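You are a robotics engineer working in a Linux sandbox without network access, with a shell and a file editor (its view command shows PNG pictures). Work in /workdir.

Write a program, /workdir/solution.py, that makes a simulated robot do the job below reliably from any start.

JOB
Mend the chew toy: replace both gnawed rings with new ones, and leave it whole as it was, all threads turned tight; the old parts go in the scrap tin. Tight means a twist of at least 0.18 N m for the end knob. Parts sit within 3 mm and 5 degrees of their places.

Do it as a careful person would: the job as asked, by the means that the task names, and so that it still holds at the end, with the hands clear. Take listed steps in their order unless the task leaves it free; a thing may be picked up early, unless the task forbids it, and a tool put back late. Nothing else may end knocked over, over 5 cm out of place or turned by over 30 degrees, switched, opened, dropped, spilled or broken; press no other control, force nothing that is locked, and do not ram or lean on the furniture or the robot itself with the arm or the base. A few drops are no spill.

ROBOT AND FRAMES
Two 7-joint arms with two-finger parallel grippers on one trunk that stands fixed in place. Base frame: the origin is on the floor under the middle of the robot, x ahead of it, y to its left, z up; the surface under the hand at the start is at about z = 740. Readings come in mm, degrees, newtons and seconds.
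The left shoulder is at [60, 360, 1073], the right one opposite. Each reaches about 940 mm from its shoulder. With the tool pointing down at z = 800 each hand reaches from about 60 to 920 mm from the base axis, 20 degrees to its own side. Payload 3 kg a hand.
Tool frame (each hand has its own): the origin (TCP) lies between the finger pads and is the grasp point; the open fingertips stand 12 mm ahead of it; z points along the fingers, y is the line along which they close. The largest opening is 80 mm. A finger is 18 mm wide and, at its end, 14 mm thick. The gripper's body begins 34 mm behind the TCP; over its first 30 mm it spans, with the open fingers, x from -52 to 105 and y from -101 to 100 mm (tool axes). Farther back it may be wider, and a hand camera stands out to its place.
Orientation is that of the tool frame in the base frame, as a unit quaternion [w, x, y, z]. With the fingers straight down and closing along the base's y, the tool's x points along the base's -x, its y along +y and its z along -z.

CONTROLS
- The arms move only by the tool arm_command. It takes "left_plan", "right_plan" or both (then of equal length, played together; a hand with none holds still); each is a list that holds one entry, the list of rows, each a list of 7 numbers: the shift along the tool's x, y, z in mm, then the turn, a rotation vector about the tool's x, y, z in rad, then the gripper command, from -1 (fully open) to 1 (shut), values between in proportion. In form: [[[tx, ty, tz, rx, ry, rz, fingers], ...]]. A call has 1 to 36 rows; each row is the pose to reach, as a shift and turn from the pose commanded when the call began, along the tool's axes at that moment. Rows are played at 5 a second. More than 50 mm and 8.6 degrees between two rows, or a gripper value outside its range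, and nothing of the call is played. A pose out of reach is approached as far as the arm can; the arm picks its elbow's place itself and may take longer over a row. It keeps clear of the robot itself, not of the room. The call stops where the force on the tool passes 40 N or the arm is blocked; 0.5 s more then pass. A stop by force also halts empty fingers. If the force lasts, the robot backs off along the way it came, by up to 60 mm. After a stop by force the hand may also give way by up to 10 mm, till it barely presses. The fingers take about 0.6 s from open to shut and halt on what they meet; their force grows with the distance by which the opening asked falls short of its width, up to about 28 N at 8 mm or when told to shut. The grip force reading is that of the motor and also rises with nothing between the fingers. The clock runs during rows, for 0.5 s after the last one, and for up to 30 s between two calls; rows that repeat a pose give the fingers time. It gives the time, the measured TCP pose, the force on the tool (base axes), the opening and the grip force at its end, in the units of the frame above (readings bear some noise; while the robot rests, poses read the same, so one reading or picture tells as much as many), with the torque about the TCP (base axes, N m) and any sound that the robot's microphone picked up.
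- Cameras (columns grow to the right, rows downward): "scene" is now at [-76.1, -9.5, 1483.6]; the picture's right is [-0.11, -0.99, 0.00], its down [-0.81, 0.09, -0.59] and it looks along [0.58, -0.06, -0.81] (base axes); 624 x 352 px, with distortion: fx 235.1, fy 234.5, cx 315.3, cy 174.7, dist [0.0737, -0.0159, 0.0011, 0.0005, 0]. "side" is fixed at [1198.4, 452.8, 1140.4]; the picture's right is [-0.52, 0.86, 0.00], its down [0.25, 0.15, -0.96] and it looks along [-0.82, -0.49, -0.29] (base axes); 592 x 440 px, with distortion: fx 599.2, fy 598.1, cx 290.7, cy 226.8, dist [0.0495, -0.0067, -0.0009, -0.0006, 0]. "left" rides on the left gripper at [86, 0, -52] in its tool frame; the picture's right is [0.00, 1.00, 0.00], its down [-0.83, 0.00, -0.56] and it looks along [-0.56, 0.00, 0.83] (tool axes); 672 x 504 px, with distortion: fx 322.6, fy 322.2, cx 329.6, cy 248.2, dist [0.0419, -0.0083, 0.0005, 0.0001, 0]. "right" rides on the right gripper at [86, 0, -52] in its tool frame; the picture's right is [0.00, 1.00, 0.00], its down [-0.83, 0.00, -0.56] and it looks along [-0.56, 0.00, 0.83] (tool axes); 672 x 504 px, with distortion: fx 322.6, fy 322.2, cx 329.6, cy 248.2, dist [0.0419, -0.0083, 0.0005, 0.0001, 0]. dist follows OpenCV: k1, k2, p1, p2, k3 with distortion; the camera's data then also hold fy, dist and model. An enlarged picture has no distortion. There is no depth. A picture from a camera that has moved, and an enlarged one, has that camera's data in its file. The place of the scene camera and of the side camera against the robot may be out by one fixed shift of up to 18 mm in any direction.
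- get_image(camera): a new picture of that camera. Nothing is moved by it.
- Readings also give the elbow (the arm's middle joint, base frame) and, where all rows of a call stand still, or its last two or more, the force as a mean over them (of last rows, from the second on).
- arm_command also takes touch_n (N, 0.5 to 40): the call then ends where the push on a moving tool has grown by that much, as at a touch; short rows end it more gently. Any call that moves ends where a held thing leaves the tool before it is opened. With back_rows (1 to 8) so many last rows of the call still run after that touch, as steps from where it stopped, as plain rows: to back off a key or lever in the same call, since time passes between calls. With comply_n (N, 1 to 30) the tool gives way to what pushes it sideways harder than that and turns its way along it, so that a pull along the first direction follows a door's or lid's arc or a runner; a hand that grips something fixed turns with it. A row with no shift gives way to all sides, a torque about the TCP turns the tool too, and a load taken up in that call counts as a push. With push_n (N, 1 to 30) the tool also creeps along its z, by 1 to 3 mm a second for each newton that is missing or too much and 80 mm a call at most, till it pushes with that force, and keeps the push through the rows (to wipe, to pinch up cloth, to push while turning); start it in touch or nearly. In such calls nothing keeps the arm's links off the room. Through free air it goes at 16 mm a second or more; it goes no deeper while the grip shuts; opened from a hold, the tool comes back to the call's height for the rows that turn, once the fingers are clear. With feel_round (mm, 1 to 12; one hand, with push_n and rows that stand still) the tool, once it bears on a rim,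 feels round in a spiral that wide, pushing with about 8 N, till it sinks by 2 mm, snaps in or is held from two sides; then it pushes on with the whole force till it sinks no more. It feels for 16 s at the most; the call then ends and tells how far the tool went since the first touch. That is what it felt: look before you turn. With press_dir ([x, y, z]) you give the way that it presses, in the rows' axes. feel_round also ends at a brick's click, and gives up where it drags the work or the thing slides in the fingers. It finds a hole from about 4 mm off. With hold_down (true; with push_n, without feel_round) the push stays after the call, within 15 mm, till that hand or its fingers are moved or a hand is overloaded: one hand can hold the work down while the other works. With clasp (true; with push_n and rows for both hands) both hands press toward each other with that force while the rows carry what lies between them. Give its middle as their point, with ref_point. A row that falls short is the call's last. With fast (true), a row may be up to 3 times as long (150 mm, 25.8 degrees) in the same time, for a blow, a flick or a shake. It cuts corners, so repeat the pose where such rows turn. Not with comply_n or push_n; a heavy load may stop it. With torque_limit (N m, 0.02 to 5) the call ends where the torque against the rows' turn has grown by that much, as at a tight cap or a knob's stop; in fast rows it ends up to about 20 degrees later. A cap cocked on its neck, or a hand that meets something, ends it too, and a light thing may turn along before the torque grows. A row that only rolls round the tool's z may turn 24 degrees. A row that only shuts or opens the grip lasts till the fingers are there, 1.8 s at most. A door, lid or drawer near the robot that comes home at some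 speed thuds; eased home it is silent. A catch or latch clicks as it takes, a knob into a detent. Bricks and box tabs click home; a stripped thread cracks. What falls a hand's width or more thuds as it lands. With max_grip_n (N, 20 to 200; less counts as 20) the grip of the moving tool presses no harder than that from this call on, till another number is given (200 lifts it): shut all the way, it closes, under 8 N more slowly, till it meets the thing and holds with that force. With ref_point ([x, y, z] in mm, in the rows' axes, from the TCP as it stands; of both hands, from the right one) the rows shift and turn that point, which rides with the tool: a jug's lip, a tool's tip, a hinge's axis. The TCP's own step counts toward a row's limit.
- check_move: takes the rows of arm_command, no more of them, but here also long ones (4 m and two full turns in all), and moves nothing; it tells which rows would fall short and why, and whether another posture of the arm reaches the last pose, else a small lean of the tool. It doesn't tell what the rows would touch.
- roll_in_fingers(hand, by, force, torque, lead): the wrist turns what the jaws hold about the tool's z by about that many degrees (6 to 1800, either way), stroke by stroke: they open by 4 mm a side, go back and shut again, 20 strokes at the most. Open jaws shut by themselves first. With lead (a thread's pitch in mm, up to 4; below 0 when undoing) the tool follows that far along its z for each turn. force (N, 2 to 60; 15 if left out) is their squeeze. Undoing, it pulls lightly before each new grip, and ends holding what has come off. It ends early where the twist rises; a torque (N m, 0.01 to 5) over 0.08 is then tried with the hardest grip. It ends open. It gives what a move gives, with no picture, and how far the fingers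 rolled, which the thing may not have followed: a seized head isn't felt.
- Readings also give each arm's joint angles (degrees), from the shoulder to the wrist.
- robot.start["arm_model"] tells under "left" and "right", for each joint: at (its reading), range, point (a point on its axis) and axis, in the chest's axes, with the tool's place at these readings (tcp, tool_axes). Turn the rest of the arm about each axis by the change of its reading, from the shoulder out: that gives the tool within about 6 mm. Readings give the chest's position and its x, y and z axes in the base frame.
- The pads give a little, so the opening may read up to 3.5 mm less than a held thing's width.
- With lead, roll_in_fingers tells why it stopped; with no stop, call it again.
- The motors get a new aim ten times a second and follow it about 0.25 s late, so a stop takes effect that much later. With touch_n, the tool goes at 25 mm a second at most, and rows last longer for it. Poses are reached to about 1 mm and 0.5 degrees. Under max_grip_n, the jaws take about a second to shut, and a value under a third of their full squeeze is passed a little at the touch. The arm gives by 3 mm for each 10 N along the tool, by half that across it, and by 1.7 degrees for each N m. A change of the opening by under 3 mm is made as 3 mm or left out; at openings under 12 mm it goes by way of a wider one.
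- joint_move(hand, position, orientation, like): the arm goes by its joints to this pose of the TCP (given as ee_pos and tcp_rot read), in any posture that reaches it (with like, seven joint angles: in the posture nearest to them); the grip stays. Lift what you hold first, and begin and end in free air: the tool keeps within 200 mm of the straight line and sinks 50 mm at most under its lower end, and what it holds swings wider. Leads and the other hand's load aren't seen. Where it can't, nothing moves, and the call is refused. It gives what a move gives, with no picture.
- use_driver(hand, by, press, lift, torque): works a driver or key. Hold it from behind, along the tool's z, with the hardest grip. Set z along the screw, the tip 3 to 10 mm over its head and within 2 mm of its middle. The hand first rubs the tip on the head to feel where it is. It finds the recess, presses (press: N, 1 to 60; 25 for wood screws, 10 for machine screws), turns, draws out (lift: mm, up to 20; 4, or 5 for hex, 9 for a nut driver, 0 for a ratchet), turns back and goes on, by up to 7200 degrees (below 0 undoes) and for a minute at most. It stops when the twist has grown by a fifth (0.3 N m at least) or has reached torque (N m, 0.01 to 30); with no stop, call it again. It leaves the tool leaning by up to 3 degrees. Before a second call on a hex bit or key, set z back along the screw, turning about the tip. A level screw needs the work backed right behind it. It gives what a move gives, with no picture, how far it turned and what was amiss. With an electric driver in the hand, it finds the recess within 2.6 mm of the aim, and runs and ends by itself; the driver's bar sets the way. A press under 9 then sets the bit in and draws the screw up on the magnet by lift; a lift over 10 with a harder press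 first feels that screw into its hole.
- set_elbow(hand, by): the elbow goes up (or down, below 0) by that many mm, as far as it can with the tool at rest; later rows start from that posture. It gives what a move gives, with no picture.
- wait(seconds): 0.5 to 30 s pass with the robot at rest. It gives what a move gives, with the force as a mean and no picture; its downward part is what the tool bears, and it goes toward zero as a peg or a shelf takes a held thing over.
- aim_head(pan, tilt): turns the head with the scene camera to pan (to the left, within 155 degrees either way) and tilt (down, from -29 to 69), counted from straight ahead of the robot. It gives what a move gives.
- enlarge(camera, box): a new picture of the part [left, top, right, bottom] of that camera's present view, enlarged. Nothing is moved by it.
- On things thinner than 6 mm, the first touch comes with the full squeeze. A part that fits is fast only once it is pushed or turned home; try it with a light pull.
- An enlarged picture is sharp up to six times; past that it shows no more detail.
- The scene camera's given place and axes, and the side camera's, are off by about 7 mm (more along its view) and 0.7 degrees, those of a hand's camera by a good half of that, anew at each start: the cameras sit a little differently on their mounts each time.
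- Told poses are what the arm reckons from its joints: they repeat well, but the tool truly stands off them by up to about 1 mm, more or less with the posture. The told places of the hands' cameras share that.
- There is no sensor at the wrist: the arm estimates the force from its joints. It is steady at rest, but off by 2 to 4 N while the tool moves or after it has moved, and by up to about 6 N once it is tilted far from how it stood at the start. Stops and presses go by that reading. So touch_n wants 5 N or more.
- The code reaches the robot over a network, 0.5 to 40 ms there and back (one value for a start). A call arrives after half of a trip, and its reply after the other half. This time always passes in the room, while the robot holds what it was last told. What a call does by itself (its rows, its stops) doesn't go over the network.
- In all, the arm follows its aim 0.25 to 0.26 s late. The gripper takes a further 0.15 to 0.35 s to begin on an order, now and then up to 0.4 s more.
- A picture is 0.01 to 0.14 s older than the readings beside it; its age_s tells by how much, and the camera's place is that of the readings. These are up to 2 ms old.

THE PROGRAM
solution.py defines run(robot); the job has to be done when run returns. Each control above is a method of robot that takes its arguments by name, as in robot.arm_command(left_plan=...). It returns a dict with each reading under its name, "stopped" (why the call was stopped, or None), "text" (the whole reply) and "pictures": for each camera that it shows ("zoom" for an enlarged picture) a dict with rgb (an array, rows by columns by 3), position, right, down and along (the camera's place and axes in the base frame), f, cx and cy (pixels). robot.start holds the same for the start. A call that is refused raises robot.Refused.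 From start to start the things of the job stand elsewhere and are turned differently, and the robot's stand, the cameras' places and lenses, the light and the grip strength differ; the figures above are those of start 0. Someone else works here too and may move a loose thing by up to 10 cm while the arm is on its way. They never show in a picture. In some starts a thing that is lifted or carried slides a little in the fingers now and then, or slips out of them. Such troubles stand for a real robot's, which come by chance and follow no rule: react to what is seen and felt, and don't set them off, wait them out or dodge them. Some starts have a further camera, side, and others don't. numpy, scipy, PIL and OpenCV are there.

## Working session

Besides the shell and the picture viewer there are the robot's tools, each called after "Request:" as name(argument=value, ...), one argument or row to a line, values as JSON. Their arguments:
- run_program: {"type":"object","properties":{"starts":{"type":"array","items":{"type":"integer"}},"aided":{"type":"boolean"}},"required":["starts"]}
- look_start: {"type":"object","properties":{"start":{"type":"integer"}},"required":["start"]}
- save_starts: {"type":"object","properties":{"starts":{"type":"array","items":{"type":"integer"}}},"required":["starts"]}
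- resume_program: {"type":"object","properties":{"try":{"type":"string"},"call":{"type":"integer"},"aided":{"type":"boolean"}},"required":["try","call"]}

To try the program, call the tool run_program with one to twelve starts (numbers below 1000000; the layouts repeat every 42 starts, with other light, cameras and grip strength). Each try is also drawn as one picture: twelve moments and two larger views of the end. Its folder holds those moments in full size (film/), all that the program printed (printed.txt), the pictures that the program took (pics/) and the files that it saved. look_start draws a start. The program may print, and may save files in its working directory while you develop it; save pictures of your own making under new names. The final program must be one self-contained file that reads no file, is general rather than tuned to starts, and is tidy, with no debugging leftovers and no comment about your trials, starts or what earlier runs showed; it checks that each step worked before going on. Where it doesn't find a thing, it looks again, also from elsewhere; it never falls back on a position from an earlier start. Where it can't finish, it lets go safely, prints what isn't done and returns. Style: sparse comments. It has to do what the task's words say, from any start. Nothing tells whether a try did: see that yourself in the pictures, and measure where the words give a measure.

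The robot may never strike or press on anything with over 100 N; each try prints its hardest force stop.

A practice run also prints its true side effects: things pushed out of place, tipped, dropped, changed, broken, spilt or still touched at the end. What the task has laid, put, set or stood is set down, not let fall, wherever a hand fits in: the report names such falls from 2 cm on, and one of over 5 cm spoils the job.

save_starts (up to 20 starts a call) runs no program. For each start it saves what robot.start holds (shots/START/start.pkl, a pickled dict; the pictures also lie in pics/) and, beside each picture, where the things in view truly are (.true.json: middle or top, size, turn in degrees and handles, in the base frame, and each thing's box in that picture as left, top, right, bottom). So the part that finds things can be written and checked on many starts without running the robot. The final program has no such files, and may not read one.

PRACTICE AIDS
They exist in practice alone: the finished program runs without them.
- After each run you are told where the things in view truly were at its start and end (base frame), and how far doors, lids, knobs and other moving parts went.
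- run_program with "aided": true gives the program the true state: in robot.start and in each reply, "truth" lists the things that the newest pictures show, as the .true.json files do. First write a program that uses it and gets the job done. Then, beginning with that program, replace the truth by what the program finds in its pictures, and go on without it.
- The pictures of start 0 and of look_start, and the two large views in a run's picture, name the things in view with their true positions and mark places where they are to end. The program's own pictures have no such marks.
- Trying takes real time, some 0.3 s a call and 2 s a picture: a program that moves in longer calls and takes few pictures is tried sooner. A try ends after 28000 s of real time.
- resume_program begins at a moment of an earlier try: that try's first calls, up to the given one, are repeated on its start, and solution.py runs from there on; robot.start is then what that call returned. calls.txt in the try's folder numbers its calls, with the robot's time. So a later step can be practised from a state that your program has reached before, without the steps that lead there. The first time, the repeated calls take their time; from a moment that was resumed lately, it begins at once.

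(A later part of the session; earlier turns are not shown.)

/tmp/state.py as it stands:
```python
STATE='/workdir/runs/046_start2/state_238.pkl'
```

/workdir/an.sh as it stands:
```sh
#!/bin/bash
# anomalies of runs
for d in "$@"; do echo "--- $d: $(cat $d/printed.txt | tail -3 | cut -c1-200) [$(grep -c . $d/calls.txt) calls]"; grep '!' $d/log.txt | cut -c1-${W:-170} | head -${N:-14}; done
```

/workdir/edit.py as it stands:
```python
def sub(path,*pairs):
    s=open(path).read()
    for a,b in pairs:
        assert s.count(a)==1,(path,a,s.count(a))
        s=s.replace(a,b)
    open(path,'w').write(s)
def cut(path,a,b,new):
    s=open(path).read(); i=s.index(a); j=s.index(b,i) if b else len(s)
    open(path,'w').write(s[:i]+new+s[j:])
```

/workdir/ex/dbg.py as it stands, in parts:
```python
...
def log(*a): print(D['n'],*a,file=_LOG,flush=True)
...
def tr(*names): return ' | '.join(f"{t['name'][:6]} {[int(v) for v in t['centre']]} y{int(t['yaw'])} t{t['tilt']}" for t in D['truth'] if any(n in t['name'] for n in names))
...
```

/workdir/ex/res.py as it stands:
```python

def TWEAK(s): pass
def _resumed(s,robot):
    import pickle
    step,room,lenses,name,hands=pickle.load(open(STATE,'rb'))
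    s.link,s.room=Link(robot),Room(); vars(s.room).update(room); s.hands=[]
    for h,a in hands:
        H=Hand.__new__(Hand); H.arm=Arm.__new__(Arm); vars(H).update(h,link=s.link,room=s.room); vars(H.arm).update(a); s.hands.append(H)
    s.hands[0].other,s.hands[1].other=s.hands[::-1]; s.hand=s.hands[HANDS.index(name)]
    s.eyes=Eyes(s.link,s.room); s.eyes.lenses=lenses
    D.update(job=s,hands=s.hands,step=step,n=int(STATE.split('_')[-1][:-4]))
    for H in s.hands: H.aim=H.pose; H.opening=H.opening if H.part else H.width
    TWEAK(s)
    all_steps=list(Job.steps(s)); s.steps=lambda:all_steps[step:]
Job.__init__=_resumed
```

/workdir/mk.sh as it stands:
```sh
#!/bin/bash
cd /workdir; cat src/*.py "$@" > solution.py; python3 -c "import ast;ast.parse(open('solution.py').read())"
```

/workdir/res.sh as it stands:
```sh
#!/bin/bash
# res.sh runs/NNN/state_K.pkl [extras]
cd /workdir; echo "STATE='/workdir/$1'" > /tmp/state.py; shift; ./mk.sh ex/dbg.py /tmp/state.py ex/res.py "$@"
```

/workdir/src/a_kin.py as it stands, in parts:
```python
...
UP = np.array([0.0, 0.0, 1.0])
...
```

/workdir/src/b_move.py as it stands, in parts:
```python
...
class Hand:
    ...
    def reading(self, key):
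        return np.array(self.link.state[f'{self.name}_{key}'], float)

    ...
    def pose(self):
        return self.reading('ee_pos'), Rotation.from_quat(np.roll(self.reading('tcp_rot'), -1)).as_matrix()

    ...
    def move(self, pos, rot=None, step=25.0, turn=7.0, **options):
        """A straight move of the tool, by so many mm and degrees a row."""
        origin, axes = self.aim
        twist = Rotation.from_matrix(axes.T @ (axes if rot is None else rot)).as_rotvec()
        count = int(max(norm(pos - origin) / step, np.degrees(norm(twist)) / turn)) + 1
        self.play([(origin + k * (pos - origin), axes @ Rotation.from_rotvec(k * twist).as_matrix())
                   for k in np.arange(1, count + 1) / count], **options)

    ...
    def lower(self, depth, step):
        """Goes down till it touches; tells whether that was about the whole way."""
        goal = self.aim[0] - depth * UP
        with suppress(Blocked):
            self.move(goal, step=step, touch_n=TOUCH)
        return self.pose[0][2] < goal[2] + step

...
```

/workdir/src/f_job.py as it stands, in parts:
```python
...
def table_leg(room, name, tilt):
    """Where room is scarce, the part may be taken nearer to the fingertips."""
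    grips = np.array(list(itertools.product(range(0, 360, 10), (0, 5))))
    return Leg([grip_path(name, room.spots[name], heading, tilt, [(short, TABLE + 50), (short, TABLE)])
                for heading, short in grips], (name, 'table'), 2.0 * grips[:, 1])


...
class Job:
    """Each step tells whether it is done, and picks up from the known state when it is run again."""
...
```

```bash
cd /workdir && cat runs/048*/log.txt | cut -c1-260
```

```text
238 == bring treat 2 axle t 0
245    note treat 2 True 1.00 [883.7 -85.4   0. ] new tr [669, -33, 791] y117 t0 | new tr [884, -85, 747] y-1 t0
245       at right [876.5 -86.8 806.9] heading 30 clear [37.6]
247 !  near leaflet right 9.2 ball 7 link 2
247 !  # arm_command | None | ['the right forearm leant on something, up to 7 N']
248 !  near leaflet right 8.9 ball 7 link 2
248 !  # arm_command | None | ['the right forearm leant on something, up to 7 N']
249 !  near leaflet right 9.3 ball 7 link 2
249 !  # arm_command | None | ['the right forearm leant on something, up to 7 N']
249       grip right treat 2 41.2 13.1
250 !  # arm_command | None | ['the right forearm leant on something, up to 6 N']
251       carried [ 79.7   0.  900.   16. ] hazard 6.5 strain [2.5] off 2 [ 38.6  49.3 -36.7  86.7  74.9  84.5  47.2]
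252    note toy True 1.00 [668.6 -33.7   0. ] chew t [668, -33, 797] y-150 t0
252       at right [691.6 -97.  884.3] heading 109 clear [49.8]
253    held [-2.   5.2  0. ] 0.86 [690.6 -94.2 868.1] new tr [669, -33, 791] y117 t0 | new tr [689, -89, 875] y79 t0
257 F0 [1.  1.3 1.7]
258 F [671.4 -40.9 871. ] [1.3 0.7 2.6] [-0.27, -0.07, 0.22] 41.2 12.9 chew t [668, -33, 797] y-150 t0 | new tr [669, -33, 791] y117 t0 | new tr [669, -33, 862] y79 t0 [ 43.4  49.2 -35.2  88.5  77.2  79.9  48.1]
259 F [671.3 -41.  868.2] [1.8 0.  2.8] [-0.33, -0.03, 0.27] 41.2 12.9 chew t [668, -33, 797] y-150 t0 | new tr [669, -33, 791] y117 t0 | new tr [669, -33, 859] y79 t0 [ 43.3  49.4 -35.   88.4  77.3  79.8  48. ]
260 F [671.5 -40.6 864. ] [1.2 0.6 2. ] [-0.21, 0.0, 0.29] 41.2 12.2 chew t [668, -33, 797] y-150 t0 | new tr [669, -33, 791] y117 t0 | new tr [669, -33, 855] y79 t0 [ 43.2  49.8 -34.8  88.3  77.5  79.6  47.8]
261 F [671.5 -41.  859.7] [2.5 0.2 1.9] [-0.15, 0.06, 0.3] 41.2 12.8 chew t [668, -33, 797] y-150 t0 | new tr [669, -33, 791] y117 t0 | new tr [669, -33, 850] y79 t0 [ 43.   50.2 -34.5  88.2  77.7  79.4  47.5]
262 F [671.4 -41.  856.7] [2.3 0.1 1.4] [-0.14, 0.04, 0.29] 41.2 12.9 chew t [668, -33, 797] y-150 t0 | new tr [669, -33, 791] y117 t0 | new tr [669, -33, 847] y79 t0 [ 42.9  50.5 -34.4  88.1  77.8  79.3  47.3]
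263 F [671.2 -41.1 852.3] [1.4 0.6 0.5] [-0.13, 0.04, 0.39] 41.2 12.5 chew t [669, -33, 797] y-150 t0 | new tr [669, -33, 791] y117 t0 | new tr [669, -33, 843] y79 t0 [ 42.7  50.9 -34.1  88.   77.9  79.1  47.1]
264 F [671.5 -41.  848.3] [2.2 0.6 1.5] [-0.18, 0.05, 0.44] 41.2 12.3 chew t [669, -33, 797] y-150 t0 | new tr [669, -33, 791] y117 t0 | new tr [669, -33, 839] y79 t0 [ 42.5  51.3 -33.9  87.8  78.1  78.9  46.9]
265 F [671.2 -41.1 845. ] [1.7 1.2 1.9] [-0.26, 0.05, 0.24] 41.2 12.5 chew t [669, -33, 797] y-150 t0 | new tr [669, -33, 791] y117 t0 | new tr [669, -33, 836] y79 t0 [ 42.4  51.6 -33.7  87.7  78.2  78.8  46.7]
266 F [671.3 -40.9 840.6] [2.4 1.2 0.8] [-0.24, 0.12, 0.43] 41.2 13.0 chew t [669, -33, 797] y-150 t0 | new tr [669, -33, 791] y117 t0 | new tr [669, -33, 831] y79 t0 [ 42.2  52.1 -33.5  87.5  78.4  78.6  46.5]
267 F [671.4 -40.7 837.3] [2.2 1.  0.6] [-0.18, 0.15, 0.42] 41.2 12.4 chew t [669, -33, 797] y-150 t0 | new tr [669, -33, 791] y117 t0 | new tr [669, -33, 828] y79 t0 [ 42.1  52.4 -33.3  87.4  78.5  78.4  46.3]
268 F [671.5 -40.6 833. ] [ 3.   2.  -0.8] [-0.09, 0.14, 0.36] 41.4 11.6 chew t [669, -33, 797] y-150 t0 | new tr [669, -32, 791] y117 t0 | new tr [669, -33, 824] y79 t0 [ 41.7  53.  -33.   86.9  78.6  78.5  46.2]
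269 F [671.4 -40.8 829.4] [2.5 1.2 0.4] [-0.16, 0.18, 0.42] 41.4 11.1 chew t [669, -33, 797] y-150 t0 | new tr [669, -32, 791] y117 t0 | new tr [669, -33, 820] y79 t0 [ 41.6  53.3 -32.8  86.7  78.7  78.4  46.1]
273    tops treat 2 True 1.00 chew t [669, -33, 797] y-150 t0 new tr [669, -32, 791] y117 t0 | new tr [669, -33, 819] y79 t0
273 == withdraw t 384.4 [691.1 -95.6 884.3] 55.2
```

```bash
cd /workdir && python3 - <<'E'
from edit import *
sub('src/f_job.py',('''the part may be taken nearer to the fingertips."""
    grips = np.array(list(itertools.product(range(0, 360, 10), (0, 5))))
''','''a ring may be taken nearer to the fingertips."""
    grips = np.array(list(itertools.product(range(0, 360, 10), [0] if name == 'knob' else [0, 5])))
'''))
E
./mk.sh ex/dbg.py
```

```text
(no output)
```

Request:
run_program(
  starts=[21,22,23,24,25,26,27,28,29,30],
  aided=true,
)

```text
start 21: the program ran to its end; ended at 666 s after 478 calls; force stops 3, the hardest at 49 N; side effects: none; picture: runs/049_start21/film.png
truly, at the start (base frame, mm): chew toy axle middle [665.0, 51.0, 797.0], turned -156.0 degrees; nub ring middle [665.0, 51.0, 777.0], turned -156.0 degrees; new treat ring middle [774.0, 219.0, 747.0], turned 34.0 degrees; spacer ring middle [665.0, 51.0, 805.0], turned -156.0 degrees; new treat ring middle [837.0, 337.0, 747.0], turned -110.0 degrees; nub ring middle [665.0, 51.0, 833.0], turned -156.0 degrees; end knob middle [665.0, 51.0, 855.0], turned -156.0 degrees; gnawed ring middle [665.0, 51.0, 791.0], turned -156.0 degrees; gnawed ring middle [665.0, 51.0, 819.0], turned -156.0 degrees; scrap top [394.0, 101.0, 744.0], turned -167.0 degrees; leaflet middle [628.0, -156.0, 873.0], turned -164.0 degrees; scrap tin middle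 [394.0, 101.0, 751.0], turned -167.0 degrees
truly, at the end (base frame, mm): chew toy axle middle [668.0, 50.0, 797.0], turned -162.0 degrees; nub ring middle [668.0, 50.0, 777.0], turned -162.0 degrees; new treat ring middle [668.0, 50.0, 791.0], turned -28.0 degrees; spacer ring middle [668.0, 49.0, 805.0], turned -126.0 degrees; new treat ring middle [668.0, 50.0, 819.0], turned 152.0 degrees; nub ring middle [668.0, 50.0, 833.0], turned -153.0 degrees; end knob middle [668.0, 50.0, 855.0], turned -66.0 degrees; gnawed ring middle [401.0, 72.0, 751.0], turned -167.0 degrees; gnawed ring middle [389.0, 130.0, 751.0], turned 177.0 degrees; scrap top [394.0, 101.0, 744.0], turned -167.0 degrees
The chew toy is mended.

start 22: the program ran to its end; ended at 635 s after 441 calls; force stops 0; side effects: none; picture: runs/049_start22/film.png
truly, at the start (base frame, mm): chew toy axle middle [624.0, -136.0, 797.0], turned 160.0 degrees; nub ring middle [624.0, -136.0, 777.0], turned 160.0 degrees; new treat ring middle [766.0, -158.0, 747.0], turned 92.0 degrees; spacer ring middle [624.0, -136.0, 805.0], turned 160.0 degrees; new treat ring middle [890.0, -179.0, 747.0], turned -64.0 degrees; nub ring middle [624.0, -136.0, 833.0], turned 160.0 degrees; end knob middle [624.0, -136.0, 855.0], turned 160.0 degrees; gnawed ring middle [624.0, -136.0, 791.0], turned 160.0 degrees; gnawed ring middle [624.0, -136.0, 819.0], turned 160.0 degrees; scrap top [453.0, -32.0, 744.0], turned 170.0 degrees; leaflet middle [553.0, -348.0, 873.0], turned 165.0 degrees; scrap tin middle [453.0, -32.0, 751.0], turned 170.0 degrees
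truly, at the end (base frame, mm): chew toy axle middle [629.0, -137.0, 797.0], turned 173.0 degrees; nub ring middle [629.0, -137.0, 777.0], turned 173.0 degrees; new treat ring middle [629.0, -137.0, 791.0], turned 100.0 degrees; spacer ring middle [629.0, -137.0, 805.0], turned 153.0 degrees; new treat ring middle [629.0, -137.0, 819.0], turned 4.0 degrees; nub ring middle [629.0, -137.0, 833.0], turned -121.0 degrees; end knob middle [629.0, -137.0, 855.0], turned -58.0 degrees; gnawed ring middle [458.0, -2.0, 751.0], turned 132.0 degrees; gnawed ring middle [448.0, -59.0, 751.0], turned 154.0 degrees; scrap top [453.0, -32.0, 744.0], turned 170.0 degrees; leaflet middle [553.0, -348.0, 873.0], turned 165.0 degrees
The chew toy is mended.

start 23: the program ran to its end; ended at 641 s after 385 calls; force stops 0; side effects: none; picture: runs/049_start23/film.png
truly, at the start (base frame, mm): chew toy axle middle [621.0, -2.0, 797.0], turned -175.0 degrees; nub ring middle [621.0, -2.0, 777.0], turned -175.0 degrees; new treat ring middle [688.0, 66.0, 747.0], turned 177.0 degrees; spacer ring middle [621.0, -2.0, 805.0], turned -175.0 degrees; new treat ring middle [772.0, -40.0, 747.0], turned -140.0 degrees; nub ring middle [621.0, -2.0, 833.0], turned -175.0 degrees; end knob middle [621.0, -2.0, 855.0], turned -175.0 degrees; gnawed ring middle [621.0, -2.0, 791.0], turned -175.0 degrees; gnawed ring middle [621.0, -2.0, 819.0], turned -175.0 degrees; scrap top [462.0, 37.0, 744.0], turned -170.0 degrees; leaflet middle [656.0, -227.0, 873.0], turned -168.0 degrees; scrap tin middle [462.0, 37.0, 751.0], turned -170.0 degrees
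truly, at the end (base frame, mm): chew toy axle middle [622.0, -3.0, 797.0], turned -162.0 degrees; nub ring middle [622.0, -2.0, 777.0], turned -162.0 degrees; new treat ring middle [692.0, 67.0, 747.0], turned 175.0 degrees; spacer ring middle [782.0, 106.0, 747.0], turned -112.0 degrees; new treat ring middle [772.0, -40.0, 747.0], turned -140.0 degrees; nub ring middle [681.0, 157.0, 747.0], turned -152.0 degrees; end knob middle [592.0, 116.0, 755.0], turned 112.0 degrees; gnawed ring middle [469.0, 10.0, 751.0], turned -127.0 degrees; gnawed ring middle [457.0, 66.0, 751.0], turned -112.0 degrees; scrap top [462.0, 37.0, 744.0], turned -170.0 degrees
Not done, since it does not take: move treat 1 to the axle; move spacer to the axle; move treat 2 to the axle; move nub 2 to the axle; screw the knob on tight

start 24: the program ran to its end; ended at 761 s after 539 calls; force stops 0; side effects: none; picture: runs/049_start24/film.png
truly, at the start (base frame, mm): chew toy axle middle [662.0, 37.0, 797.0], turned 153.0 degrees; nub ring middle [662.0, 37.0, 777.0], turned 153.0 degrees; new treat ring middle [844.0, -26.0, 747.0], turned -142.0 degrees; spacer ring middle [662.0, 37.0, 805.0], turned 153.0 degrees; new treat ring middle [561.0, -21.0, 747.0], turned -75.0 degrees; nub ring middle [662.0, 37.0, 833.0], turned 153.0 degrees; end knob middle [662.0, 37.0, 855.0], turned 153.0 degrees; gnawed ring middle [662.0, 37.0, 791.0], turned 153.0 degrees; gnawed ring middle [662.0, 37.0, 819.0], turned 153.0 degrees; scrap top [354.0, 16.0, 744.0], turned -180.0 degrees; leaflet middle [499.0, -240.0, 873.0], turned 176.0 degrees; scrap tin middle [354.0, 16.0, 751.0], turned -180.0 degrees
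truly, at the end (base frame, mm): chew toy axle middle [663.0, 39.0, 797.0], turned 144.0 degrees; nub ring middle [663.0, 40.0, 777.0], turned 144.0 degrees; new treat ring middle [663.0, 39.0, 819.0], turned 175.0 degrees; spacer ring middle [662.0, 39.0, 805.0], turned 164.0 degrees; new treat ring middle [663.0, 39.0, 791.0], turned -116.0 degrees; nub ring middle [662.0, 39.0, 833.0], turned 163.0 degrees; end knob middle [663.0, 39.0, 855.0], turned -51.0 degrees; gnawed ring middle [353.0, 45.0, 751.0], turned -135.0 degrees; gnawed ring middle [354.0, -12.0, 751.0], turned 124.0 degrees; scrap top [354.0, 16.0, 744.0], turned -180.0 degrees; leaflet middle [499.0, -240.0, 873.0], turned 176.0 degrees
The chew toy is mended.

start 25: the program ran to its end; ended at 649 s after 469 calls; force stops 0; side effects: none; picture: runs/049_start25/film.png
truly, at the start (base frame, mm): chew toy axle middle [700.0, 35.0, 797.0], turned 103.0 degrees; nub ring middle [700.0, 35.0, 777.0], turned 103.0 degrees; new treat ring middle [702.0, 121.0, 747.0], turned 174.0 degrees; spacer ring middle [700.0, 35.0, 805.0], turned 103.0 degrees; new treat ring middle [857.0, -57.0, 747.0], turned -99.0 degrees; nub ring middle [700.0, 35.0, 833.0], turned 103.0 degrees; end knob middle [700.0, 35.0, 855.0], turned 103.0 degrees; gnawed ring middle [700.0, 35.0, 791.0], turned 103.0 degrees; gnawed ring middle [700.0, 35.0, 819.0], turned 103.0 degrees; scrap top [491.0, -38.0, 744.0], turned 66.0 degrees; leaflet middle [483.0, -318.0, 873.0], turned -177.0 degrees; scrap tin middle [491.0, -38.0, 751.0], turned 66.0 degrees; folded teal t-shirt middle [842.0, -415.0, 771.0], turned -1.0 degrees; folded teal t-shirt middle [839.0, -417.0, 750.0], turned -4.0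 degrees
truly, at the end (base frame, mm): chew toy axle middle [702.0, 34.0, 797.0], turned 105.0 degrees; nub ring middle [701.0, 34.0, 777.0], turned 105.0 degrees; new treat ring middle [701.0, 34.0, 791.0], turned 159.0 degrees; spacer ring middle [701.0, 34.0, 805.0], turned 96.0 degrees; new treat ring middle [701.0, 34.0, 819.0], turned -61.0 degrees; nub ring middle [701.0, 34.0, 833.0], turned 63.0 degrees; end knob middle [702.0, 34.0, 855.0], turned 140.0 degrees; gnawed ring middle [517.0, -50.0, 751.0], turned 118.0 degrees; gnawed ring middle [465.0, -27.0, 751.0], turned 116.0 degrees; scrap top [491.0, -38.0, 744.0], turned 66.0 degrees; leaflet middle [483.0, -318.0, 873.0], turned -177.0 degrees
The chew toy is mended.

start 26: the program ran to its end; ended at 638 s after 459 calls; force stops 0; side effects: none; picture: runs/049_start26/film.png
truly, at the start (base frame, mm): chew toy axle middle [592.0, 104.0, 797.0], turned -165.0 degrees; nub ring middle [592.0, 104.0, 777.0], turned -165.0 degrees; new treat ring middle [526.0, -57.0, 747.0], turned -150.0 degrees; spacer ring middle [592.0, 104.0, 805.0], turned -165.0 degrees; new treat ring middle [762.0, -94.0, 747.0], turned 50.0 degrees; nub ring middle [592.0, 104.0, 833.0], turned -165.0 degrees; end knob middle [592.0, 104.0, 855.0], turned -165.0 degrees; gnawed ring middle [592.0, 104.0, 791.0], turned -165.0 degrees; gnawed ring middle [592.0, 104.0, 819.0], turned -165.0 degrees; scrap top [356.0, 46.0, 744.0], turned 174.0 degrees; leaflet middle [502.0, -232.0, 873.0], turned 174.0 degrees; scrap tin middle [356.0, 46.0, 751.0], turned 174.0 degrees
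truly, at the end (base frame, mm): chew toy axle middle [594.0, 102.0, 797.0], turned -173.0 degrees; nub ring middle [595.0, 101.0, 777.0], turned -173.0 degrees; new treat ring middle [594.0, 102.0, 791.0], turned -133.0 degrees; spacer ring middle [595.0, 101.0, 805.0], turned -113.0 degrees; new treat ring middle [594.0, 101.0, 819.0], turned 40.0 degrees; nub ring middle [594.0, 102.0, 833.0], turned 144.0 degrees; end knob middle [594.0, 102.0, 855.0], turned -99.0 degrees; gnawed ring middle [359.0, 74.0, 751.0], turned 175.0 degrees; gnawed ring middle [353.0, 16.0, 751.0], turned -173.0 degrees; scrap top [356.0, 46.0, 744.0], turned 174.0 degrees; leaflet middle [502.0, -232.0, 873.0], turned 174.0 degrees
The chew toy is mended.

start 27: the program ran to its end; ended at 622 s after 443 calls; force stops 0; side effects: none; picture: runs/049_start27/film.png
truly, at the start (base frame, mm): chew toy axle middle [536.0, -7.0, 797.0], turned 132.0 degrees; nub ring middle [536.0, -7.0, 777.0], turned 132.0 degrees; new treat ring middle [720.0, -38.0, 747.0], turned 88.0 degrees; spacer ring middle [536.0, -7.0, 805.0], turned 132.0 degrees; new treat ring middle [640.0, -49.0, 747.0], turned 111.0 degrees; nub ring middle [536.0, -7.0, 833.0], turned 132.0 degrees; end knob middle [536.0, -7.0, 855.0], turned 132.0 degrees; gnawed ring middle [536.0, -7.0, 791.0], turned 132.0 degrees; gnawed ring middle [536.0, -7.0, 819.0], turned 132.0 degrees; scrap top [423.0, 64.0, 744.0], turned 165.0 degrees; leaflet middle [509.0, -250.0, 873.0], turned 171.0 degrees; scrap tin middle [423.0, 64.0, 751.0], turned 165.0 degrees; folded teal t-shirt middle [828.0, -445.0, 771.0], turned -14.0 degrees; folded teal t-shirt middle [825.0, -446.0, 750.0], turned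 -16.0 degrees
truly, at the end (base frame, mm): chew toy axle middle [537.0, -9.0, 797.0], turned 121.0 degrees; nub ring middle [537.0, -9.0, 777.0], turned 121.0 degrees; new treat ring middle [536.0, -9.0, 819.0], turned -37.0 degrees; spacer ring middle [537.0, -9.0, 805.0], turned 51.0 degrees; new treat ring middle [537.0, -9.0, 791.0], turned 96.0 degrees; nub ring middle [537.0, -9.0, 833.0], turned 149.0 degrees; end knob middle [537.0, -9.0, 855.0], turned -58.0 degrees; gnawed ring middle [417.0, 35.0, 751.0], turned 125.0 degrees; gnawed ring middle [430.0, 91.0, 751.0], turned 125.0 degrees; scrap top [423.0, 64.0, 744.0], turned 165.0 degrees; leaflet middle [509.0, -250.0, 873.0], turned 171.0 degrees
The chew toy is mended.

start 28: the program ran to its end; ended at 641 s after 439 calls; force stops 0; side effects: none; picture: runs/049_start28/film.png
truly, at the start (base frame, mm): chew toy axle middle [522.0, -7.0, 797.0], turned 141.0 degrees; nub ring middle [522.0, -7.0, 777.0], turned 141.0 degrees; new treat ring middle [452.0, 90.0, 747.0], turned 164.0 degrees; spacer ring middle [522.0, -7.0, 805.0], turned 141.0 degrees; new treat ring middle [848.0, 12.0, 747.0], turned -18.0 degrees; nub ring middle [522.0, -7.0, 833.0], turned 141.0 degrees; end knob middle [522.0, -7.0, 855.0], turned 141.0 degrees; gnawed ring middle [522.0, -7.0, 791.0], turned 141.0 degrees; gnawed ring middle [522.0, -7.0, 819.0], turned 141.0 degrees; scrap top [303.0, -6.0, 744.0], turned -174.0 degrees; leaflet middle [496.0, -256.0, 873.0], turned -173.0 degrees; scrap tin middle [303.0, -6.0, 751.0], turned -174.0 degrees
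truly, at the end (base frame, mm): chew toy axle middle [525.0, -7.0, 797.0], turned 127.0 degrees; nub ring middle [524.0, -7.0, 777.0], turned 128.0 degrees; new treat ring middle [524.0, -7.0, 791.0], turned 157.0 degrees; spacer ring middle [525.0, -7.0, 805.0], turned 58.0 degrees; new treat ring middle [525.0, -7.0, 819.0], turned 27.0 degrees; nub ring middle [525.0, -7.0, 833.0], turned 147.0 degrees; end knob middle [525.0, -7.0, 855.0], turned -147.0 degrees; gnawed ring middle [307.0, -36.0, 751.0], turned 79.0 degrees; gnawed ring middle [300.0, 24.0, 751.0], turned 129.0 degrees; scrap top [303.0, -6.0, 744.0], turned -174.0 degrees; leaflet middle [496.0, -256.0, 873.0], turned -173.0 degrees
The chew toy is mended.

start 29: the program ran to its end; ended at 660 s after 458 calls; force stops 0; side effects: none; picture: runs/049_start29/film.png
truly, at the start (base frame, mm): chew toy axle middle [528.0, 209.0, 797.0], turned -122.0 degrees; nub ring middle [528.0, 209.0, 777.0], turned -122.0 degrees; new treat ring middle [664.0, 161.0, 747.0], turned -175.0 degrees; spacer ring middle [528.0, 209.0, 805.0], turned -122.0 degrees; new treat ring middle [592.0, 133.0, 747.0], turned 162.0 degrees; nub ring middle [528.0, 209.0, 833.0], turned -122.0 degrees; end knob middle [528.0, 209.0, 855.0], turned -122.0 degrees; gnawed ring middle [528.0, 209.0, 791.0], turned -122.0 degrees; gnawed ring middle [528.0, 209.0, 819.0], turned -122.0 degrees; scrap top [371.0, 147.0, 744.0], turned -165.0 degrees; leaflet middle [600.0, -101.0, 873.0], turned -163.0 degrees; scrap tin middle [371.0, 147.0, 751.0], turned -165.0 degrees
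truly, at the end (base frame, mm): chew toy axle middle [531.0, 209.0, 797.0], turned -80.0 degrees; nub ring middle [532.0, 209.0, 777.0], turned -81.0 degrees; new treat ring middle [532.0, 209.0, 819.0], turned 168.0 degrees; spacer ring middle [532.0, 209.0, 805.0], turned -120.0 degrees; new treat ring middle [531.0, 209.0, 791.0], turned -164.0 degrees; nub ring middle [532.0, 209.0, 833.0], turned -83.0 degrees; end knob middle [531.0, 209.0, 855.0], turned -6.0 degrees; gnawed ring middle [364.0, 176.0, 751.0], turned -26.0 degrees; gnawed ring middle [378.0, 118.0, 751.0], turned -40.0 degrees; scrap top [371.0, 147.0, 744.0], turned -165.0 degrees
The chew toy is mended.

start 30: the program ran to its end; ended at 737 s after 509 calls; force stops 0; side effects: none; picture: runs/049_start30/film.png
truly, at the start (base frame, mm): chew toy axle middle [504.0, -67.0, 797.0], turned -144.0 degrees; nub ring middle [504.0, -67.0, 777.0], turned -144.0 degrees; new treat ring middle [827.0, 149.0, 747.0], turned 161.0 degrees; spacer ring middle [504.0, -67.0, 805.0], turned -144.0 degrees; new treat ring middle [622.0, -10.0, 747.0], turned 87.0 degrees; nub ring middle [504.0, -67.0, 833.0], turned -144.0 degrees; end knob middle [504.0, -67.0, 855.0], turned -144.0 degrees; gnawed ring middle [504.0, -67.0, 791.0], turned -144.0 degrees; gnawed ring middle [504.0, -67.0, 819.0], turned -144.0 degrees; scrap top [381.0, -17.0, 744.0], turned -171.0 degrees; leaflet middle [587.0, -247.0, 873.0], turned -169.0 degrees; scrap tin middle [381.0, -17.0, 751.0], turned -171.0 degrees
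truly, at the end (base frame, mm): chew toy axle middle [505.0, -69.0, 797.0], turned -139.0 degrees; nub ring middle [506.0, -69.0, 777.0], turned -139.0 degrees; new treat ring middle [505.0, -69.0, 819.0], turned 51.0 degrees; spacer ring middle [505.0, -69.0, 805.0], turned -93.0 degrees; new treat ring middle [505.0, -69.0, 791.0], turned 114.0 degrees; nub ring middle [505.0, -69.0, 833.0], turned -36.0 degrees; end knob middle [505.0, -69.0, 855.0], turned 23.0 degrees; gnawed ring middle [387.0, -44.0, 751.0], turned -130.0 degrees; gnawed ring middle [377.0, 12.0, 751.0], turned -141.0 degrees; scrap top [381.0, -17.0, 744.0], turned -171.0 degrees; leaflet middle [587.0, -247.0, 873.0], turned -169.0 degrees
The chew toy is mended.
```

```bash
cd /workdir && ./an.sh runs/049*
```

```text
--- runs/049_start21: The chew toy is mended. [478 calls]
125 !  slide knob arm_command [-0.4 -0.1 -0.5  0. ] [  0.7  -0.5 -16.1   0. ]
126 !  # arm_command | stopped in row 3 (left hand): the force on the tool passed its limit at 40 N (the readings are from after the stop); the commanded pose is now the 
126 !! TROUBLE in bring : stopped in row 3 (left hand): the force on the tool passed its limit at 40 N (the readings are from after the stop); the commanded pose is now t
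131 !  # arm_command | stopped in row 3 (left hand): the force on the tool passed its limit at 45 N (the readings are from after the stop); the commanded pose is now the 
131 !! TROUBLE in bring : stopped in row 3 (left hand): the force on the tool passed its limit at 45 N (the readings are from after the stop); the commanded pose is now t
136 !  # arm_command | stopped in row 3 (left hand): the force on the tool passed its limit at 49 N (the readings are from after the stop); the commanded pose is now the 
136 !! TROUBLE in bring : stopped in row 3 (left hand): the force on the tool passed its limit at 49 N (the readings are from after the stop); the commanded pose is now t
212 !  slide gnawed 1 arm_command [ 4.1 -0.6 -9.6  0. ] [ 1.4 -0.  -9.3 12. ]
267 !  # arm_command | stopped in row 6 (left hand): the held thing left the tool; the commanded pose is now the measured one | []
267 !  slack 39.4 0.0
268 !! TROUBLE in check_load : the part left the fingers < check_load
--- runs/049_start22: The chew toy is mended. [441 calls]
244 !  slide treat 2 arm_command [ 1.4 -0.1 -9.   0. ] [  1.5   0.3 -12.3   1. ]
--- runs/049_start23: Not done, since it does not take: move treat 1 to the axle; move spacer to the axle; move treat 2 to the axle; move nub 2 to the axle; screw the knob on tight [385 calls]
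124 !  slack 56.6 0.1
383 !! TROUBLE in persist : it does not take < persist
--- runs/049_start24: The chew toy is mended. [539 calls]
144 !  slide nub 2 arm_command [ 3.3  0.1 -9.   0. ] [  3.3  -0.2 -12.7   3. ]
175 !  slide spacer arm_command [ 2.8 -0.9 -8.8  0. ] [  2.6   0.1 -15.9   0. ]
195 !  slide gnawed 1 arm_command [ 3.7 -0.4 -8.8  0. ] [ 1.1 -1.  -8.7 12. ]
259 !  # arm_command | stopped in row 7 (right hand): the force on the tool changed by as much as was asked; the commanded pose now lies on the row's line, as far along a
285 !  # arm_command | stopped in row 7 (right hand): the force on the tool changed by as much as was asked; the commanded pose now lies on the row's line, as far along a
309 !  # arm_command | stopped in row 7 (right hand): the force on the tool changed by as much as was asked; the commanded pose now lies on the row's line, as far along a
333 !  slide treat 2 arm_command [ 3.5 -0.8 -9.   0. ] [  3.9   0.6 -13.1   2. ]
373 !  # arm_command | stopped in row 9 (left hand): the held thing left the tool; the commanded pose is now the measured one | ['heard: thud']
373 !  slack 0.0 34.5
374 !! TROUBLE in check_load : the part left the fingers < check_load
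--- runs/049_start25: The chew toy is mended. [469 calls]
205 !  slide gnawed 1 arm_command [ 3.   0.7 -9.6  0. ] [ 0.3  0.5 -9.8 12. ]
--- runs/049_start26: The chew toy is mended. [459 calls]
164 !  # arm_command | stopped in row 10 (left hand): the held thing left the tool; the commanded pose is now the measured one | ['heard: thud']
164 !  slack 39.6 0.1
165 !! TROUBLE in check_load : the part left the fingers < check_load
--- runs/049_start27: The chew toy is mended. [443 calls]
--- runs/049_start28: The chew toy is mended. [439 calls]
220 !  near leaflet right 11.2 ball 32 link 6
221 !  near leaflet right 11.2 ball 32 link 6
222 !  near leaflet right 11.4 ball 32 link 6
223 !  near leaflet right 9.6 ball 32 link 6
--- runs/049_start29: The chew toy is mended. [458 calls]
17 !  posture off by 14 [ -28.1   -0.6   46.7  147.1    0.8   33.3 -174.1] [-14.4, -0.7, 32.9, 147.3, 0.9, 33.0, -174.3]
--- runs/049_start30: The chew toy is mended. [509 calls]
122 !  # arm_command | stopped in row 19 (left hand): the held thing left the tool; the commanded pose is now the measured one | ['heard: thud']
122 !  slack 6.3 0.0
123 !! TROUBLE in check_load : the part left the fingers < check_load
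126 !  note knob False 0.27 0.00  end kn [534, 127, 769] y62 t90
128 !  lie knob 1 0.98 [532.5 127.8 770.8] (102, -29) end kn [534, 127, 769] y62 t90 0.7s
140 !  lie knob 4 0.99 [533.  127.1 768.5] (90, -28) end kn [534, 127, 769] y62 t90 2.4s
148 !  righted left -24.0 0 [-0.79, 0.46, -0.41] end kn [534, 127, 828] y60 t90
149 !  slide knob arm_command [-1.  -0.5 -8.4 90. ] [-8.2 -0.5  0.1  0. ]
171 !  slack 53.9 0.4
173 !  slide nub 2 arm_command [  4.8   0.1 -19.2   0. ] [  4.5   0.1 -16.3   0. ]
262 !  # arm_command | stopped in row 11 (left hand): the held thing left the tool; the commanded pose is now the measured one | ['heard: thud']
262 !  slack 46.9 0.1
263 !! TROUBLE in check_load : the part left the fingers < check_load
```

```bash
cd /workdir && echo 23; awk '$1>=120 && $1<=128' runs/049_start23/log.txt | cut -c1-200;  awk '$1>=190 && $1<=260' runs/049_start23/log.txt | cut -c1-200; echo 21; awk '$1>=108 && $1<=150' runs/049_start21/log.txt | cut -c1-170
```

```text
23
121       carried [ 18.3   0.  900.   15. ] hazard 15.4 strain [2.8] off 0 [ 48.7  36.  -28.9 116.1  29.8  35.2  59.9]
121       at left [619.1 164.8 806.2] heading -120 clear [54.]
122    vacant True [591.5 116.8]
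124 !  slack 56.6 0.1
128    clings False
193    note toy True 1.00 [623.6  -1.9   0. ] chew t [622, -3, 797] y-162 t0
193       at left [580.1 -54.7 883.7] heading 50 clear [58.8]
198       grip left gnawed 1 42.9 12.1
201       carried [ 34.7  50.  900.   11. ] hazard 6.6 strain [1.8] off 1 [ 48.   37.    6.9  98.1 -27.6  76.4 -26.6]
202    note tin True 0.94 [464.   38.5   6.6] scrap  [462, 37, 751] y-170 t0
202       at left [452.1 -56.2 850.6] heading 85 clear [80.1]
208    in tin True 1.00 0.99 {'gnawed 2': array([461.2,  68.5]), 'gnawed 1': array([469.6,  11.6])} gnawed [469, 10, 751] y-127 t0 | gnawed [457, 66, 751] y-112 t0
208 == bring treat 1 axle t 288.8
213    note treat 1 True 0.96 0.89 0.25 [687.7  66.1   0. ] new tr [688, 66, 747] y177 t0 | new tr [772, -40, 747] y-140 t0
213       at left [692.2  64.9 806.1] heading 180 clear [34.2]
216       grip left treat 1 43.3 10.5
218       carried [  0.1   0.  790.    4. ] hazard 4.4 strain [1.5] off 0 [19.8 55.8  4.6 72.1 -4.6 52.4 25.1]
218       at left [749.5  67.1 805.7] heading 180 clear [45.6]
219    vacant True [691.5  66.9]
225    note treat 1 True 0.97 [691.2  67.3   0. ] new tr [691, 67, 747] y177 t0 | new tr [772, -40, 747] y-140 t0
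225 == bring treat 1 axle t 320.3
227    note treat 1 True 0.97 0.88 0.23 [691.4  67.3   0. ] new tr [691, 67, 747] y177 t0 | new tr [772, -40, 747] y-140 t0
227       at left [694.2  67.2 806.1] heading 180 clear [36.4]
230       grip left treat 1 42.9 11.2
232       carried [  0.1   0.  790.    4. ] hazard 4.6 strain [1.4] off 0 [20.  55.7  4.3 72.2 -4.3 52.4 24.9]
232       at left [749.2  67.5 805.9] heading 180 clear [45.9]
233    vacant True [691.5  66.9]
239    note treat 1 True 0.97 [691.1  67.1   0. ] new tr [691, 67, 747] y177 t0 | new tr [772, -40, 747] y-140 t0
239 == bring treat 1 axle t 347.0
241    note treat 1 True 0.96 0.89 0.25 [691.1  67.1   0. ] new tr [691, 67, 747] y177 t0 | new tr [772, -40, 747] y-140 t0
241       at left [694.5  67.2 806.5] heading 180 clear [36.3]
244       grip left treat 1 43.3 10.5
246       carried [  0.1   0.  790.    4. ] hazard 4.6 strain [1.4] off 0 [20.2 55.8  4.  72.  -4.1 52.6 24.8]
246       at left [749.1  66.8 806.2] heading 180 clear [46.2]
247    vacant True [691.5  66.9]
253    note treat 1 True 0.96 [691.  67.   0.] new tr [691, 66, 747] y176 t0 | new tr [772, -40, 747] y-140 t0
253 == bring treat 1 axle t 373.6
255    note treat 1 True 0.96 0.87 0.23 [691.2  67.2   0. ] new tr [691, 66, 747] y176 t0 | new tr [772, -40, 747] y-140 t0
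255       at left [693.8  67.  805.9] heading 180 clear [36.1]
258       grip left treat 1 42.9 11.7
260       carried [  0.1   0.  790.    4. ] hazard 4.6 strain [1.4] off 0 [20.5 55.5  3.6 72.6 -3.9 52.  25.2]
260       at left [749.3  66.7 806.4] heading -180 clear [45.3]
21
116       twist 266.0 T -0.07 F [-0.5  2.  13.1] p [667.4  51.3 865.9] aim [665.9  51.5 858.3]
118    band 810.4 [666.5  51.  866.7] chew t [667, 51, 797] y-140 t0 | end kn [666, 51, 865] y115 t0
120    band 810.7 [666.4  51.  874.5] chew t [667, 51, 797] y-140 t0 | end kn [666, 51, 873] y115 t0
122       carried [-18.1   0.  900.   16. ] hazard 15.5 strain [2.7] off 1 [ 42.8  25.4 -22.3 132.   22.   25.8  62.3]
122       at left [554.5 198.8 806.6] heading -120 clear [65.5]
123    vacant True [526.9 151. ]
125 !  slide knob arm_command [-0.4 -0.1 -0.5  0. ] [  0.7  -0.5 -16.1   0. ]
126 !  # arm_command | stopped in row 3 (left hand): the force on the tool passed its limit at 40 N (the readings are from after the stop); the commanded pose is now the 
126 !! TROUBLE in bring : stopped in row 3 (left hand): the force on the tool passed its limit at 40 N (the readings are from after the stop); the commanded pose is now t
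126 == back_off t 171.0 [528.4 150.2 770.9] 55.7
127 == bring knob table t 172.5
128       carried [  0.3   0.  790.    8. ] hazard 2.6 strain [1.1] off 1 [ 32.5  32.9 -21.8 118.6  21.7  32.5  55.5]
128       at left [634.7 259.  806.5] heading -120 clear [92.9]
129    vacant True [606.9 211. ]
131 !  # arm_command | stopped in row 3 (left hand): the force on the tool passed its limit at 45 N (the readings are from after the stop); the commanded pose is now the 
131 !! TROUBLE in bring : stopped in row 3 (left hand): the force on the tool passed its limit at 45 N (the readings are from after the stop); the commanded pose is now t
131 == back_off t 179.8 [607.4 212.  771.5] 55.7
132 == bring knob table t 181.3
133       carried [ 29.7   0.  790.    5. ] hazard 1.4 strain [0.3] off 0 [ 38.6  30.5 -27.  124.5  27.1  30.6  81. ]
133       at left [606.5 265.  807.7] heading -90 clear [91.]
134    vacant True [606.9 211. ]
136 !  # arm_command | stopped in row 3 (left hand): the force on the tool passed its limit at 49 N (the readings are from after the stop); the commanded pose is now the 
136 !! TROUBLE in bring : stopped in row 3 (left hand): the force on the tool passed its limit at 49 N (the readings are from after the stop); the commanded pose is now t
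136 == back_off t 188.2 [606.3 210.2 771.6] 55.7
137 == bring knob table t 189.7
138       carried [-29.8   0.  790.    5. ] hazard 1.7 strain [0.3] off 0 [ 34.1  24.3 -21.4 133.5  20.9  25.2  55.5]
138       at left [565.1 268.2 807.6] heading -120 clear [116.7]
139    vacant True [536.9 221. ]
144    clings False
146    note knob True 1.00 [542.  219.2   0. ] end kn [541, 219, 755] y89 t0
146 == bring nub 2 table t 200.7
```

```bash
cd /workdir && echo 24; awk '$1>=238 && $1<=350' runs/049_start24/log.txt | cut -c1-180; echo 30; awk '$1>=160 && $1<=180' runs/049_start30/log.txt | cut -c1-170
```

```text
24
239       lowered True [ -0.4  -0.6 -60.5] [-0.2 -0.3 -0.4]
243    tops spacer True 1.00 chew t [662, 36, 797] y164 t0 spacer [662, 37, 805] y-176 t0
243 == bring treat 2 axle t 344.1
249    note treat 2 True 1.00 [845.4 -25.9   0. ] new tr [844, -26, 747] y-142 t0 | new tr [662, 36, 791] y-96 t0
249       at right [841.7 -26.3 806.2] heading 40 clear [52.]
252       grip right treat 2 40.9 10.5
254       carried [ 59.9   0.  835.   11. ] hazard 4.5 strain [2.5] off 2 [ 37.7  41.6 -23.3  94.5  74.9  66.   54.2]
255    note toy True 1.00 [663.5  38.3   0. ] chew t [662, 36, 797] y164 t0
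255       at right [674.  -29.6 884.4] heading 100 clear [53.7]
256    held [ 0.5 -0.4  0. ] 0.74 [673.5 -26.6 868.2] new tr [673, -28, 873] y-82 t0 | new tr [662, 36, 791] y-96 t0
259 !  # arm_command | stopped in row 7 (right hand): the force on the tool changed by as much as was asked; the commanded pose now lies on the row's line, as far along as the tool
259       lowered False [  1.   -0.1 -19. ] [0. 0. 0.]
262       carried [ -9.8   0.  835.    9. ] hazard 3.4 strain [6.1] off 0 [ 28.4  61.7 -20.9  70.7  79.4  63.9  61.1]
262       at right [772.7 -59.1 806.4] heading 90 clear [21.5]
263    vacant True [773.7  -0.8]
269    note treat 2 True 1.00 [773.2  -1.2   0. ] new tr [772, -2, 747] y-93 t0 | new tr [662, 37, 791] y-96 t0
269 == bring treat 2 axle t 382.4
271    note treat 2 True 1.00 [773.1  -2.4   0. ] new tr [772, -2, 747] y-93 t0 | new tr [662, 37, 791] y-96 t0
271       at right [772.9  -4.2 806.2] heading 90 clear [41.9]
276       grip right treat 2 40.9 10.5
278       carried [ 39.9   0.  835.    8. ] hazard 3.8 strain [0.7] off 0 [12.8 61.8  8.5 54.4 36.3 86.2 58.3]
279    note toy True 1.00 [661.4  37.9   0. ] chew t [662, 37, 797] y164 t0
279       at right [706.4 -13.5 884.6] heading 130 clear [81.7]
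280    held [-0.1  0.3  0. ] 0.78 [704.5 -11.2 868.4] new tr [704, -10, 874] y-53 t0 | new tr [662, 37, 791] y-96 t0
285 !  # arm_command | stopped in row 7 (right hand): the force on the tool changed by as much as was asked; the commanded pose now lies on the row's line, as far along as the tool
285       lowered False [  1.   -0.2 -19.3] [0. 0. 0.]
288       carried [-40.4   0.  835.    8. ] hazard 2.8 strain [5.3] off 0 [ 9.8 58.2  9.7 75.1 55.4 48.6 65.3]
288       at right [763.3 -48.9 805.7] heading 90 clear [17.6]
289    vacant True [763.7   9.2]
295    note treat 2 True 1.00 [763.1  10.9   0. ] new tr [762, 11, 747] y-93 t0 | new tr [660, 37, 791] y-97 t0
295 == bring treat 2 axle t 416.1
297    note treat 2 True 1.00 [763.3  11.1   0. ] new tr [762, 11, 747] y-93 t0 | new tr [660, 37, 791] y-97 t0
297       at right [763.    8.  806.8] heading 90 clear [30.4]
300       grip right treat 2 40.9 10.2
302       carried [-29.8  50.  900.   15. ] hazard 7.7 strain [3.6] off 2 [ 15.3  29.4  17.8 113.1 101.5  15.7  51.2]
303    note toy True 1.00 [662.4  38.6   0. ] chew t [660, 37, 797] y163 t0
303       at right [627.9 -20.2 884.3] heading 60 clear [71.5]
304    held [-0.1  0.1  0. ] 0.83 [629.4 -17.6 868.1] new tr [628, -18, 875] y-123 t0 | new tr [660, 37, 791] y-97 t0
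309 !  # arm_command | stopped in row 7 (right hand): the force on the tool changed by as much as was asked; the commanded pose now lies on the row's line, as far along as the tool
309       lowered False [  0.   -0.4 -20.5] [0. 0. 0.]
312       carried [ 90.3   0.  835.   13. ] hazard 4.2 strain [5.1] off 0 [12.1 44.7 10.4 96.2 29.1 75.2 34.6]
312       at right [543.9 -60.2 806.7] heading 150 clear [18.6]
313    vacant True [493.7 -30.9]
319    note treat 2 True 1.00 [492.7 -30.8   0. ] new tr [492, -32, 747] y-33 t0 | new tr [661, 38, 791] y-97 t0
319 == bring treat 2 axle t 449.6
327    note treat 2 True 1.00 0.30 0.24 [492.3 -31.9   0. ] new tr [492, -32, 747] y-33 t0 | new tr [661, 38, 791] y-97 t0
327       at left [495.4 -32.2 806.1] heading 160 clear [36.9]
331       grip left treat 2 40.2 7.7
333 !  slide treat 2 arm_command [ 3.5 -0.8 -9.   0. ] [  3.9   0.6 -13.1   2. ]
333       carried [-130.2    0.   835.    19. ] hazard 7.5 strain [2.6] off 0 [ 34.8  30.3   7.2 110.3 -74.4  50.7 -53.2]
334    note toy True 1.00 [660.7  37.2   0. ] chew t [661, 38, 797] y163 t0
334       at left [603.9   4.5 885.1] heading 30 clear [114.2]
335    held [0.3 1.2 0. ] 0.73 [606.5   6.  868.9] new tr [607, 7, 872] y-164 t2 | new tr [661, 38, 791] y-97 t0
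338       lowered True [  0.1  -0.1 -43.6] [ 0.1 -0.2  2.6]
342    tops treat 2 True 1.00 chew t [661, 37, 797] y164 t0 new tr [661, 37, 819] y-164 t0 | new tr [661, 37, 791] y-97 t0
342 == bring nub 2 axle t 486.6
348    note nub 2 True 1.00 0.38 [584.1  99.2   0. ] nub ri [660, 37, 777] y164 t0 | nub ri [584, 99, 747] y-165 t0
348       at left [584.  101.5 805.6] heading -100 clear [39.3]
30
162    note toy True 1.00 [505.4 -67.3   0. ] chew t [506, -67, 797] y-120 t0
162       at left [562.8 -33.9 884.5] heading -150 clear [110.8]
165       grip left nub 2 53.1 33.7
168       carried [ 89.8   0.  835.   13. ] hazard 6.2 strain [1.2] off 1 [-14.9  20.5  35.5 146.  131.7  27.4   6.3]
168       at left [454.3 153.4 806.3] heading -60 clear [101.4]
169    vacant True [483.  102.5]
171 !  slack 53.9 0.4
173 !  slide nub 2 arm_command [  4.8   0.1 -19.2   0. ] [  4.5   0.1 -16.3   0. ]
176    note nub 2 True 1.00 [483.9 100.6   0. ] nub ri [506, -67, 777] y-120 t0 | nub ri [484, 101, 747] y-15 t0
176 == bring gnawed 2 tin t 257.5
179    note toy True 1.00 [506.2 -67.9   0. ] chew t [506, -67, 797] y-120 t0
179       at left [505.8  -0.3 883.7] heading -90 clear [110.9]
```

```bash
cd /workdir && cat > ex/tmp.py <<'E'

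def TWEAK(s):
    h=s.hands[1]; h.part='treat 2'; h.opening=39.6; h.tilt=48; p0=h.pose[0]
    def st(w): log(w,h.pose[0],h.reading('contact_force'),h.reading('ft_torque').tolist(),h.width,h.reading('gripper_force'),tr('axle','treat'))
    st('0')
    r=h.lower(46,5); st('lowered %s'%r); log(h.link.state['text'].replace('\n',' / ')[-600:])
    h.move(p0,step=5); st('up')
    for k in range(12):
        h.move(h.aim[0]-46/12*UP,step=5); st('F')
    h.move(p0,step=5); st('up')
    r=h.lower(46,5); st('lowered %s'%r)
    h.move(p0+15*UP,step=5); h.move(p0+15*UP+[100,0,0]); h.move(p0+[100,0,0]); st('aside')
    r=h.lower(46,5); st('lowered %s'%r)
    Job.steps=lambda s:[]; Job.withdraw=lambda s:0
E
./res.sh runs/049_start24/state_243.pkl ex/tmp.py
```

```text
(no output)
```

Request:
resume_program(
  try="049_start24",
  call=258,
  aided=true,
)

```text
start 24: the program ran to its end; ended at 393 s after 20 calls; force stops 0; side effects: ct treat1 is still touched; picture: runs/050_start24/film.png
truly, at the start (base frame, mm): chew toy axle middle [662.0, 37.0, 797.0], turned 153.0 degrees; nub ring middle [662.0, 37.0, 777.0], turned 153.0 degrees; new treat ring middle [844.0, -26.0, 747.0], turned -142.0 degrees; spacer ring middle [662.0, 37.0, 805.0], turned 153.0 degrees; new treat ring middle [561.0, -21.0, 747.0], turned -75.0 degrees; nub ring middle [662.0, 37.0, 833.0], turned 153.0 degrees; end knob middle [662.0, 37.0, 855.0], turned 153.0 degrees; gnawed ring middle [662.0, 37.0, 791.0], turned 153.0 degrees; gnawed ring middle [662.0, 37.0, 819.0], turned 153.0 degrees; scrap top [354.0, 16.0, 744.0], turned -180.0 degrees; leaflet middle [499.0, -240.0, 873.0], turned 176.0 degrees; scrap tin middle [354.0, 16.0, 751.0], turned -180.0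 degrees
truly, at the end (base frame, mm): chew toy axle middle [661.0, 39.0, 797.0], turned 161.0 degrees; nub ring middle [661.0, 39.0, 777.0], turned 162.0 degrees; new treat ring middle [762.0, 39.0, 822.0], turned -83.0 degrees; spacer ring middle [661.0, 38.0, 805.0], turned -178.0 degrees; new treat ring middle [661.0, 38.0, 791.0], turned -98.0 degrees; nub ring middle [584.0, 99.0, 747.0], turned -165.0 degrees; end knob middle [493.0, 69.0, 755.0], turned 75.0 degrees; gnawed ring middle [353.0, 45.0, 751.0], turned -135.0 degrees; gnawed ring middle [354.0, -12.0, 751.0], turned 124.0 degrees; scrap top [354.0, 16.0, 744.0], turned -180.0 degrees; leaflet middle [499.0, -240.0, 873.0], turned 176.0 degrees; scrap tin middle [354.0, 16.0, 751.0], turned -180.0 degrees; folded teal t-shirt middle [879.0, -368.0, 771.0], turned 2.0 degrees; folded teal t-shirt middle [875.0, -370.0, 750.0], turned -1.0 degrees
The chew toy is mended.
```

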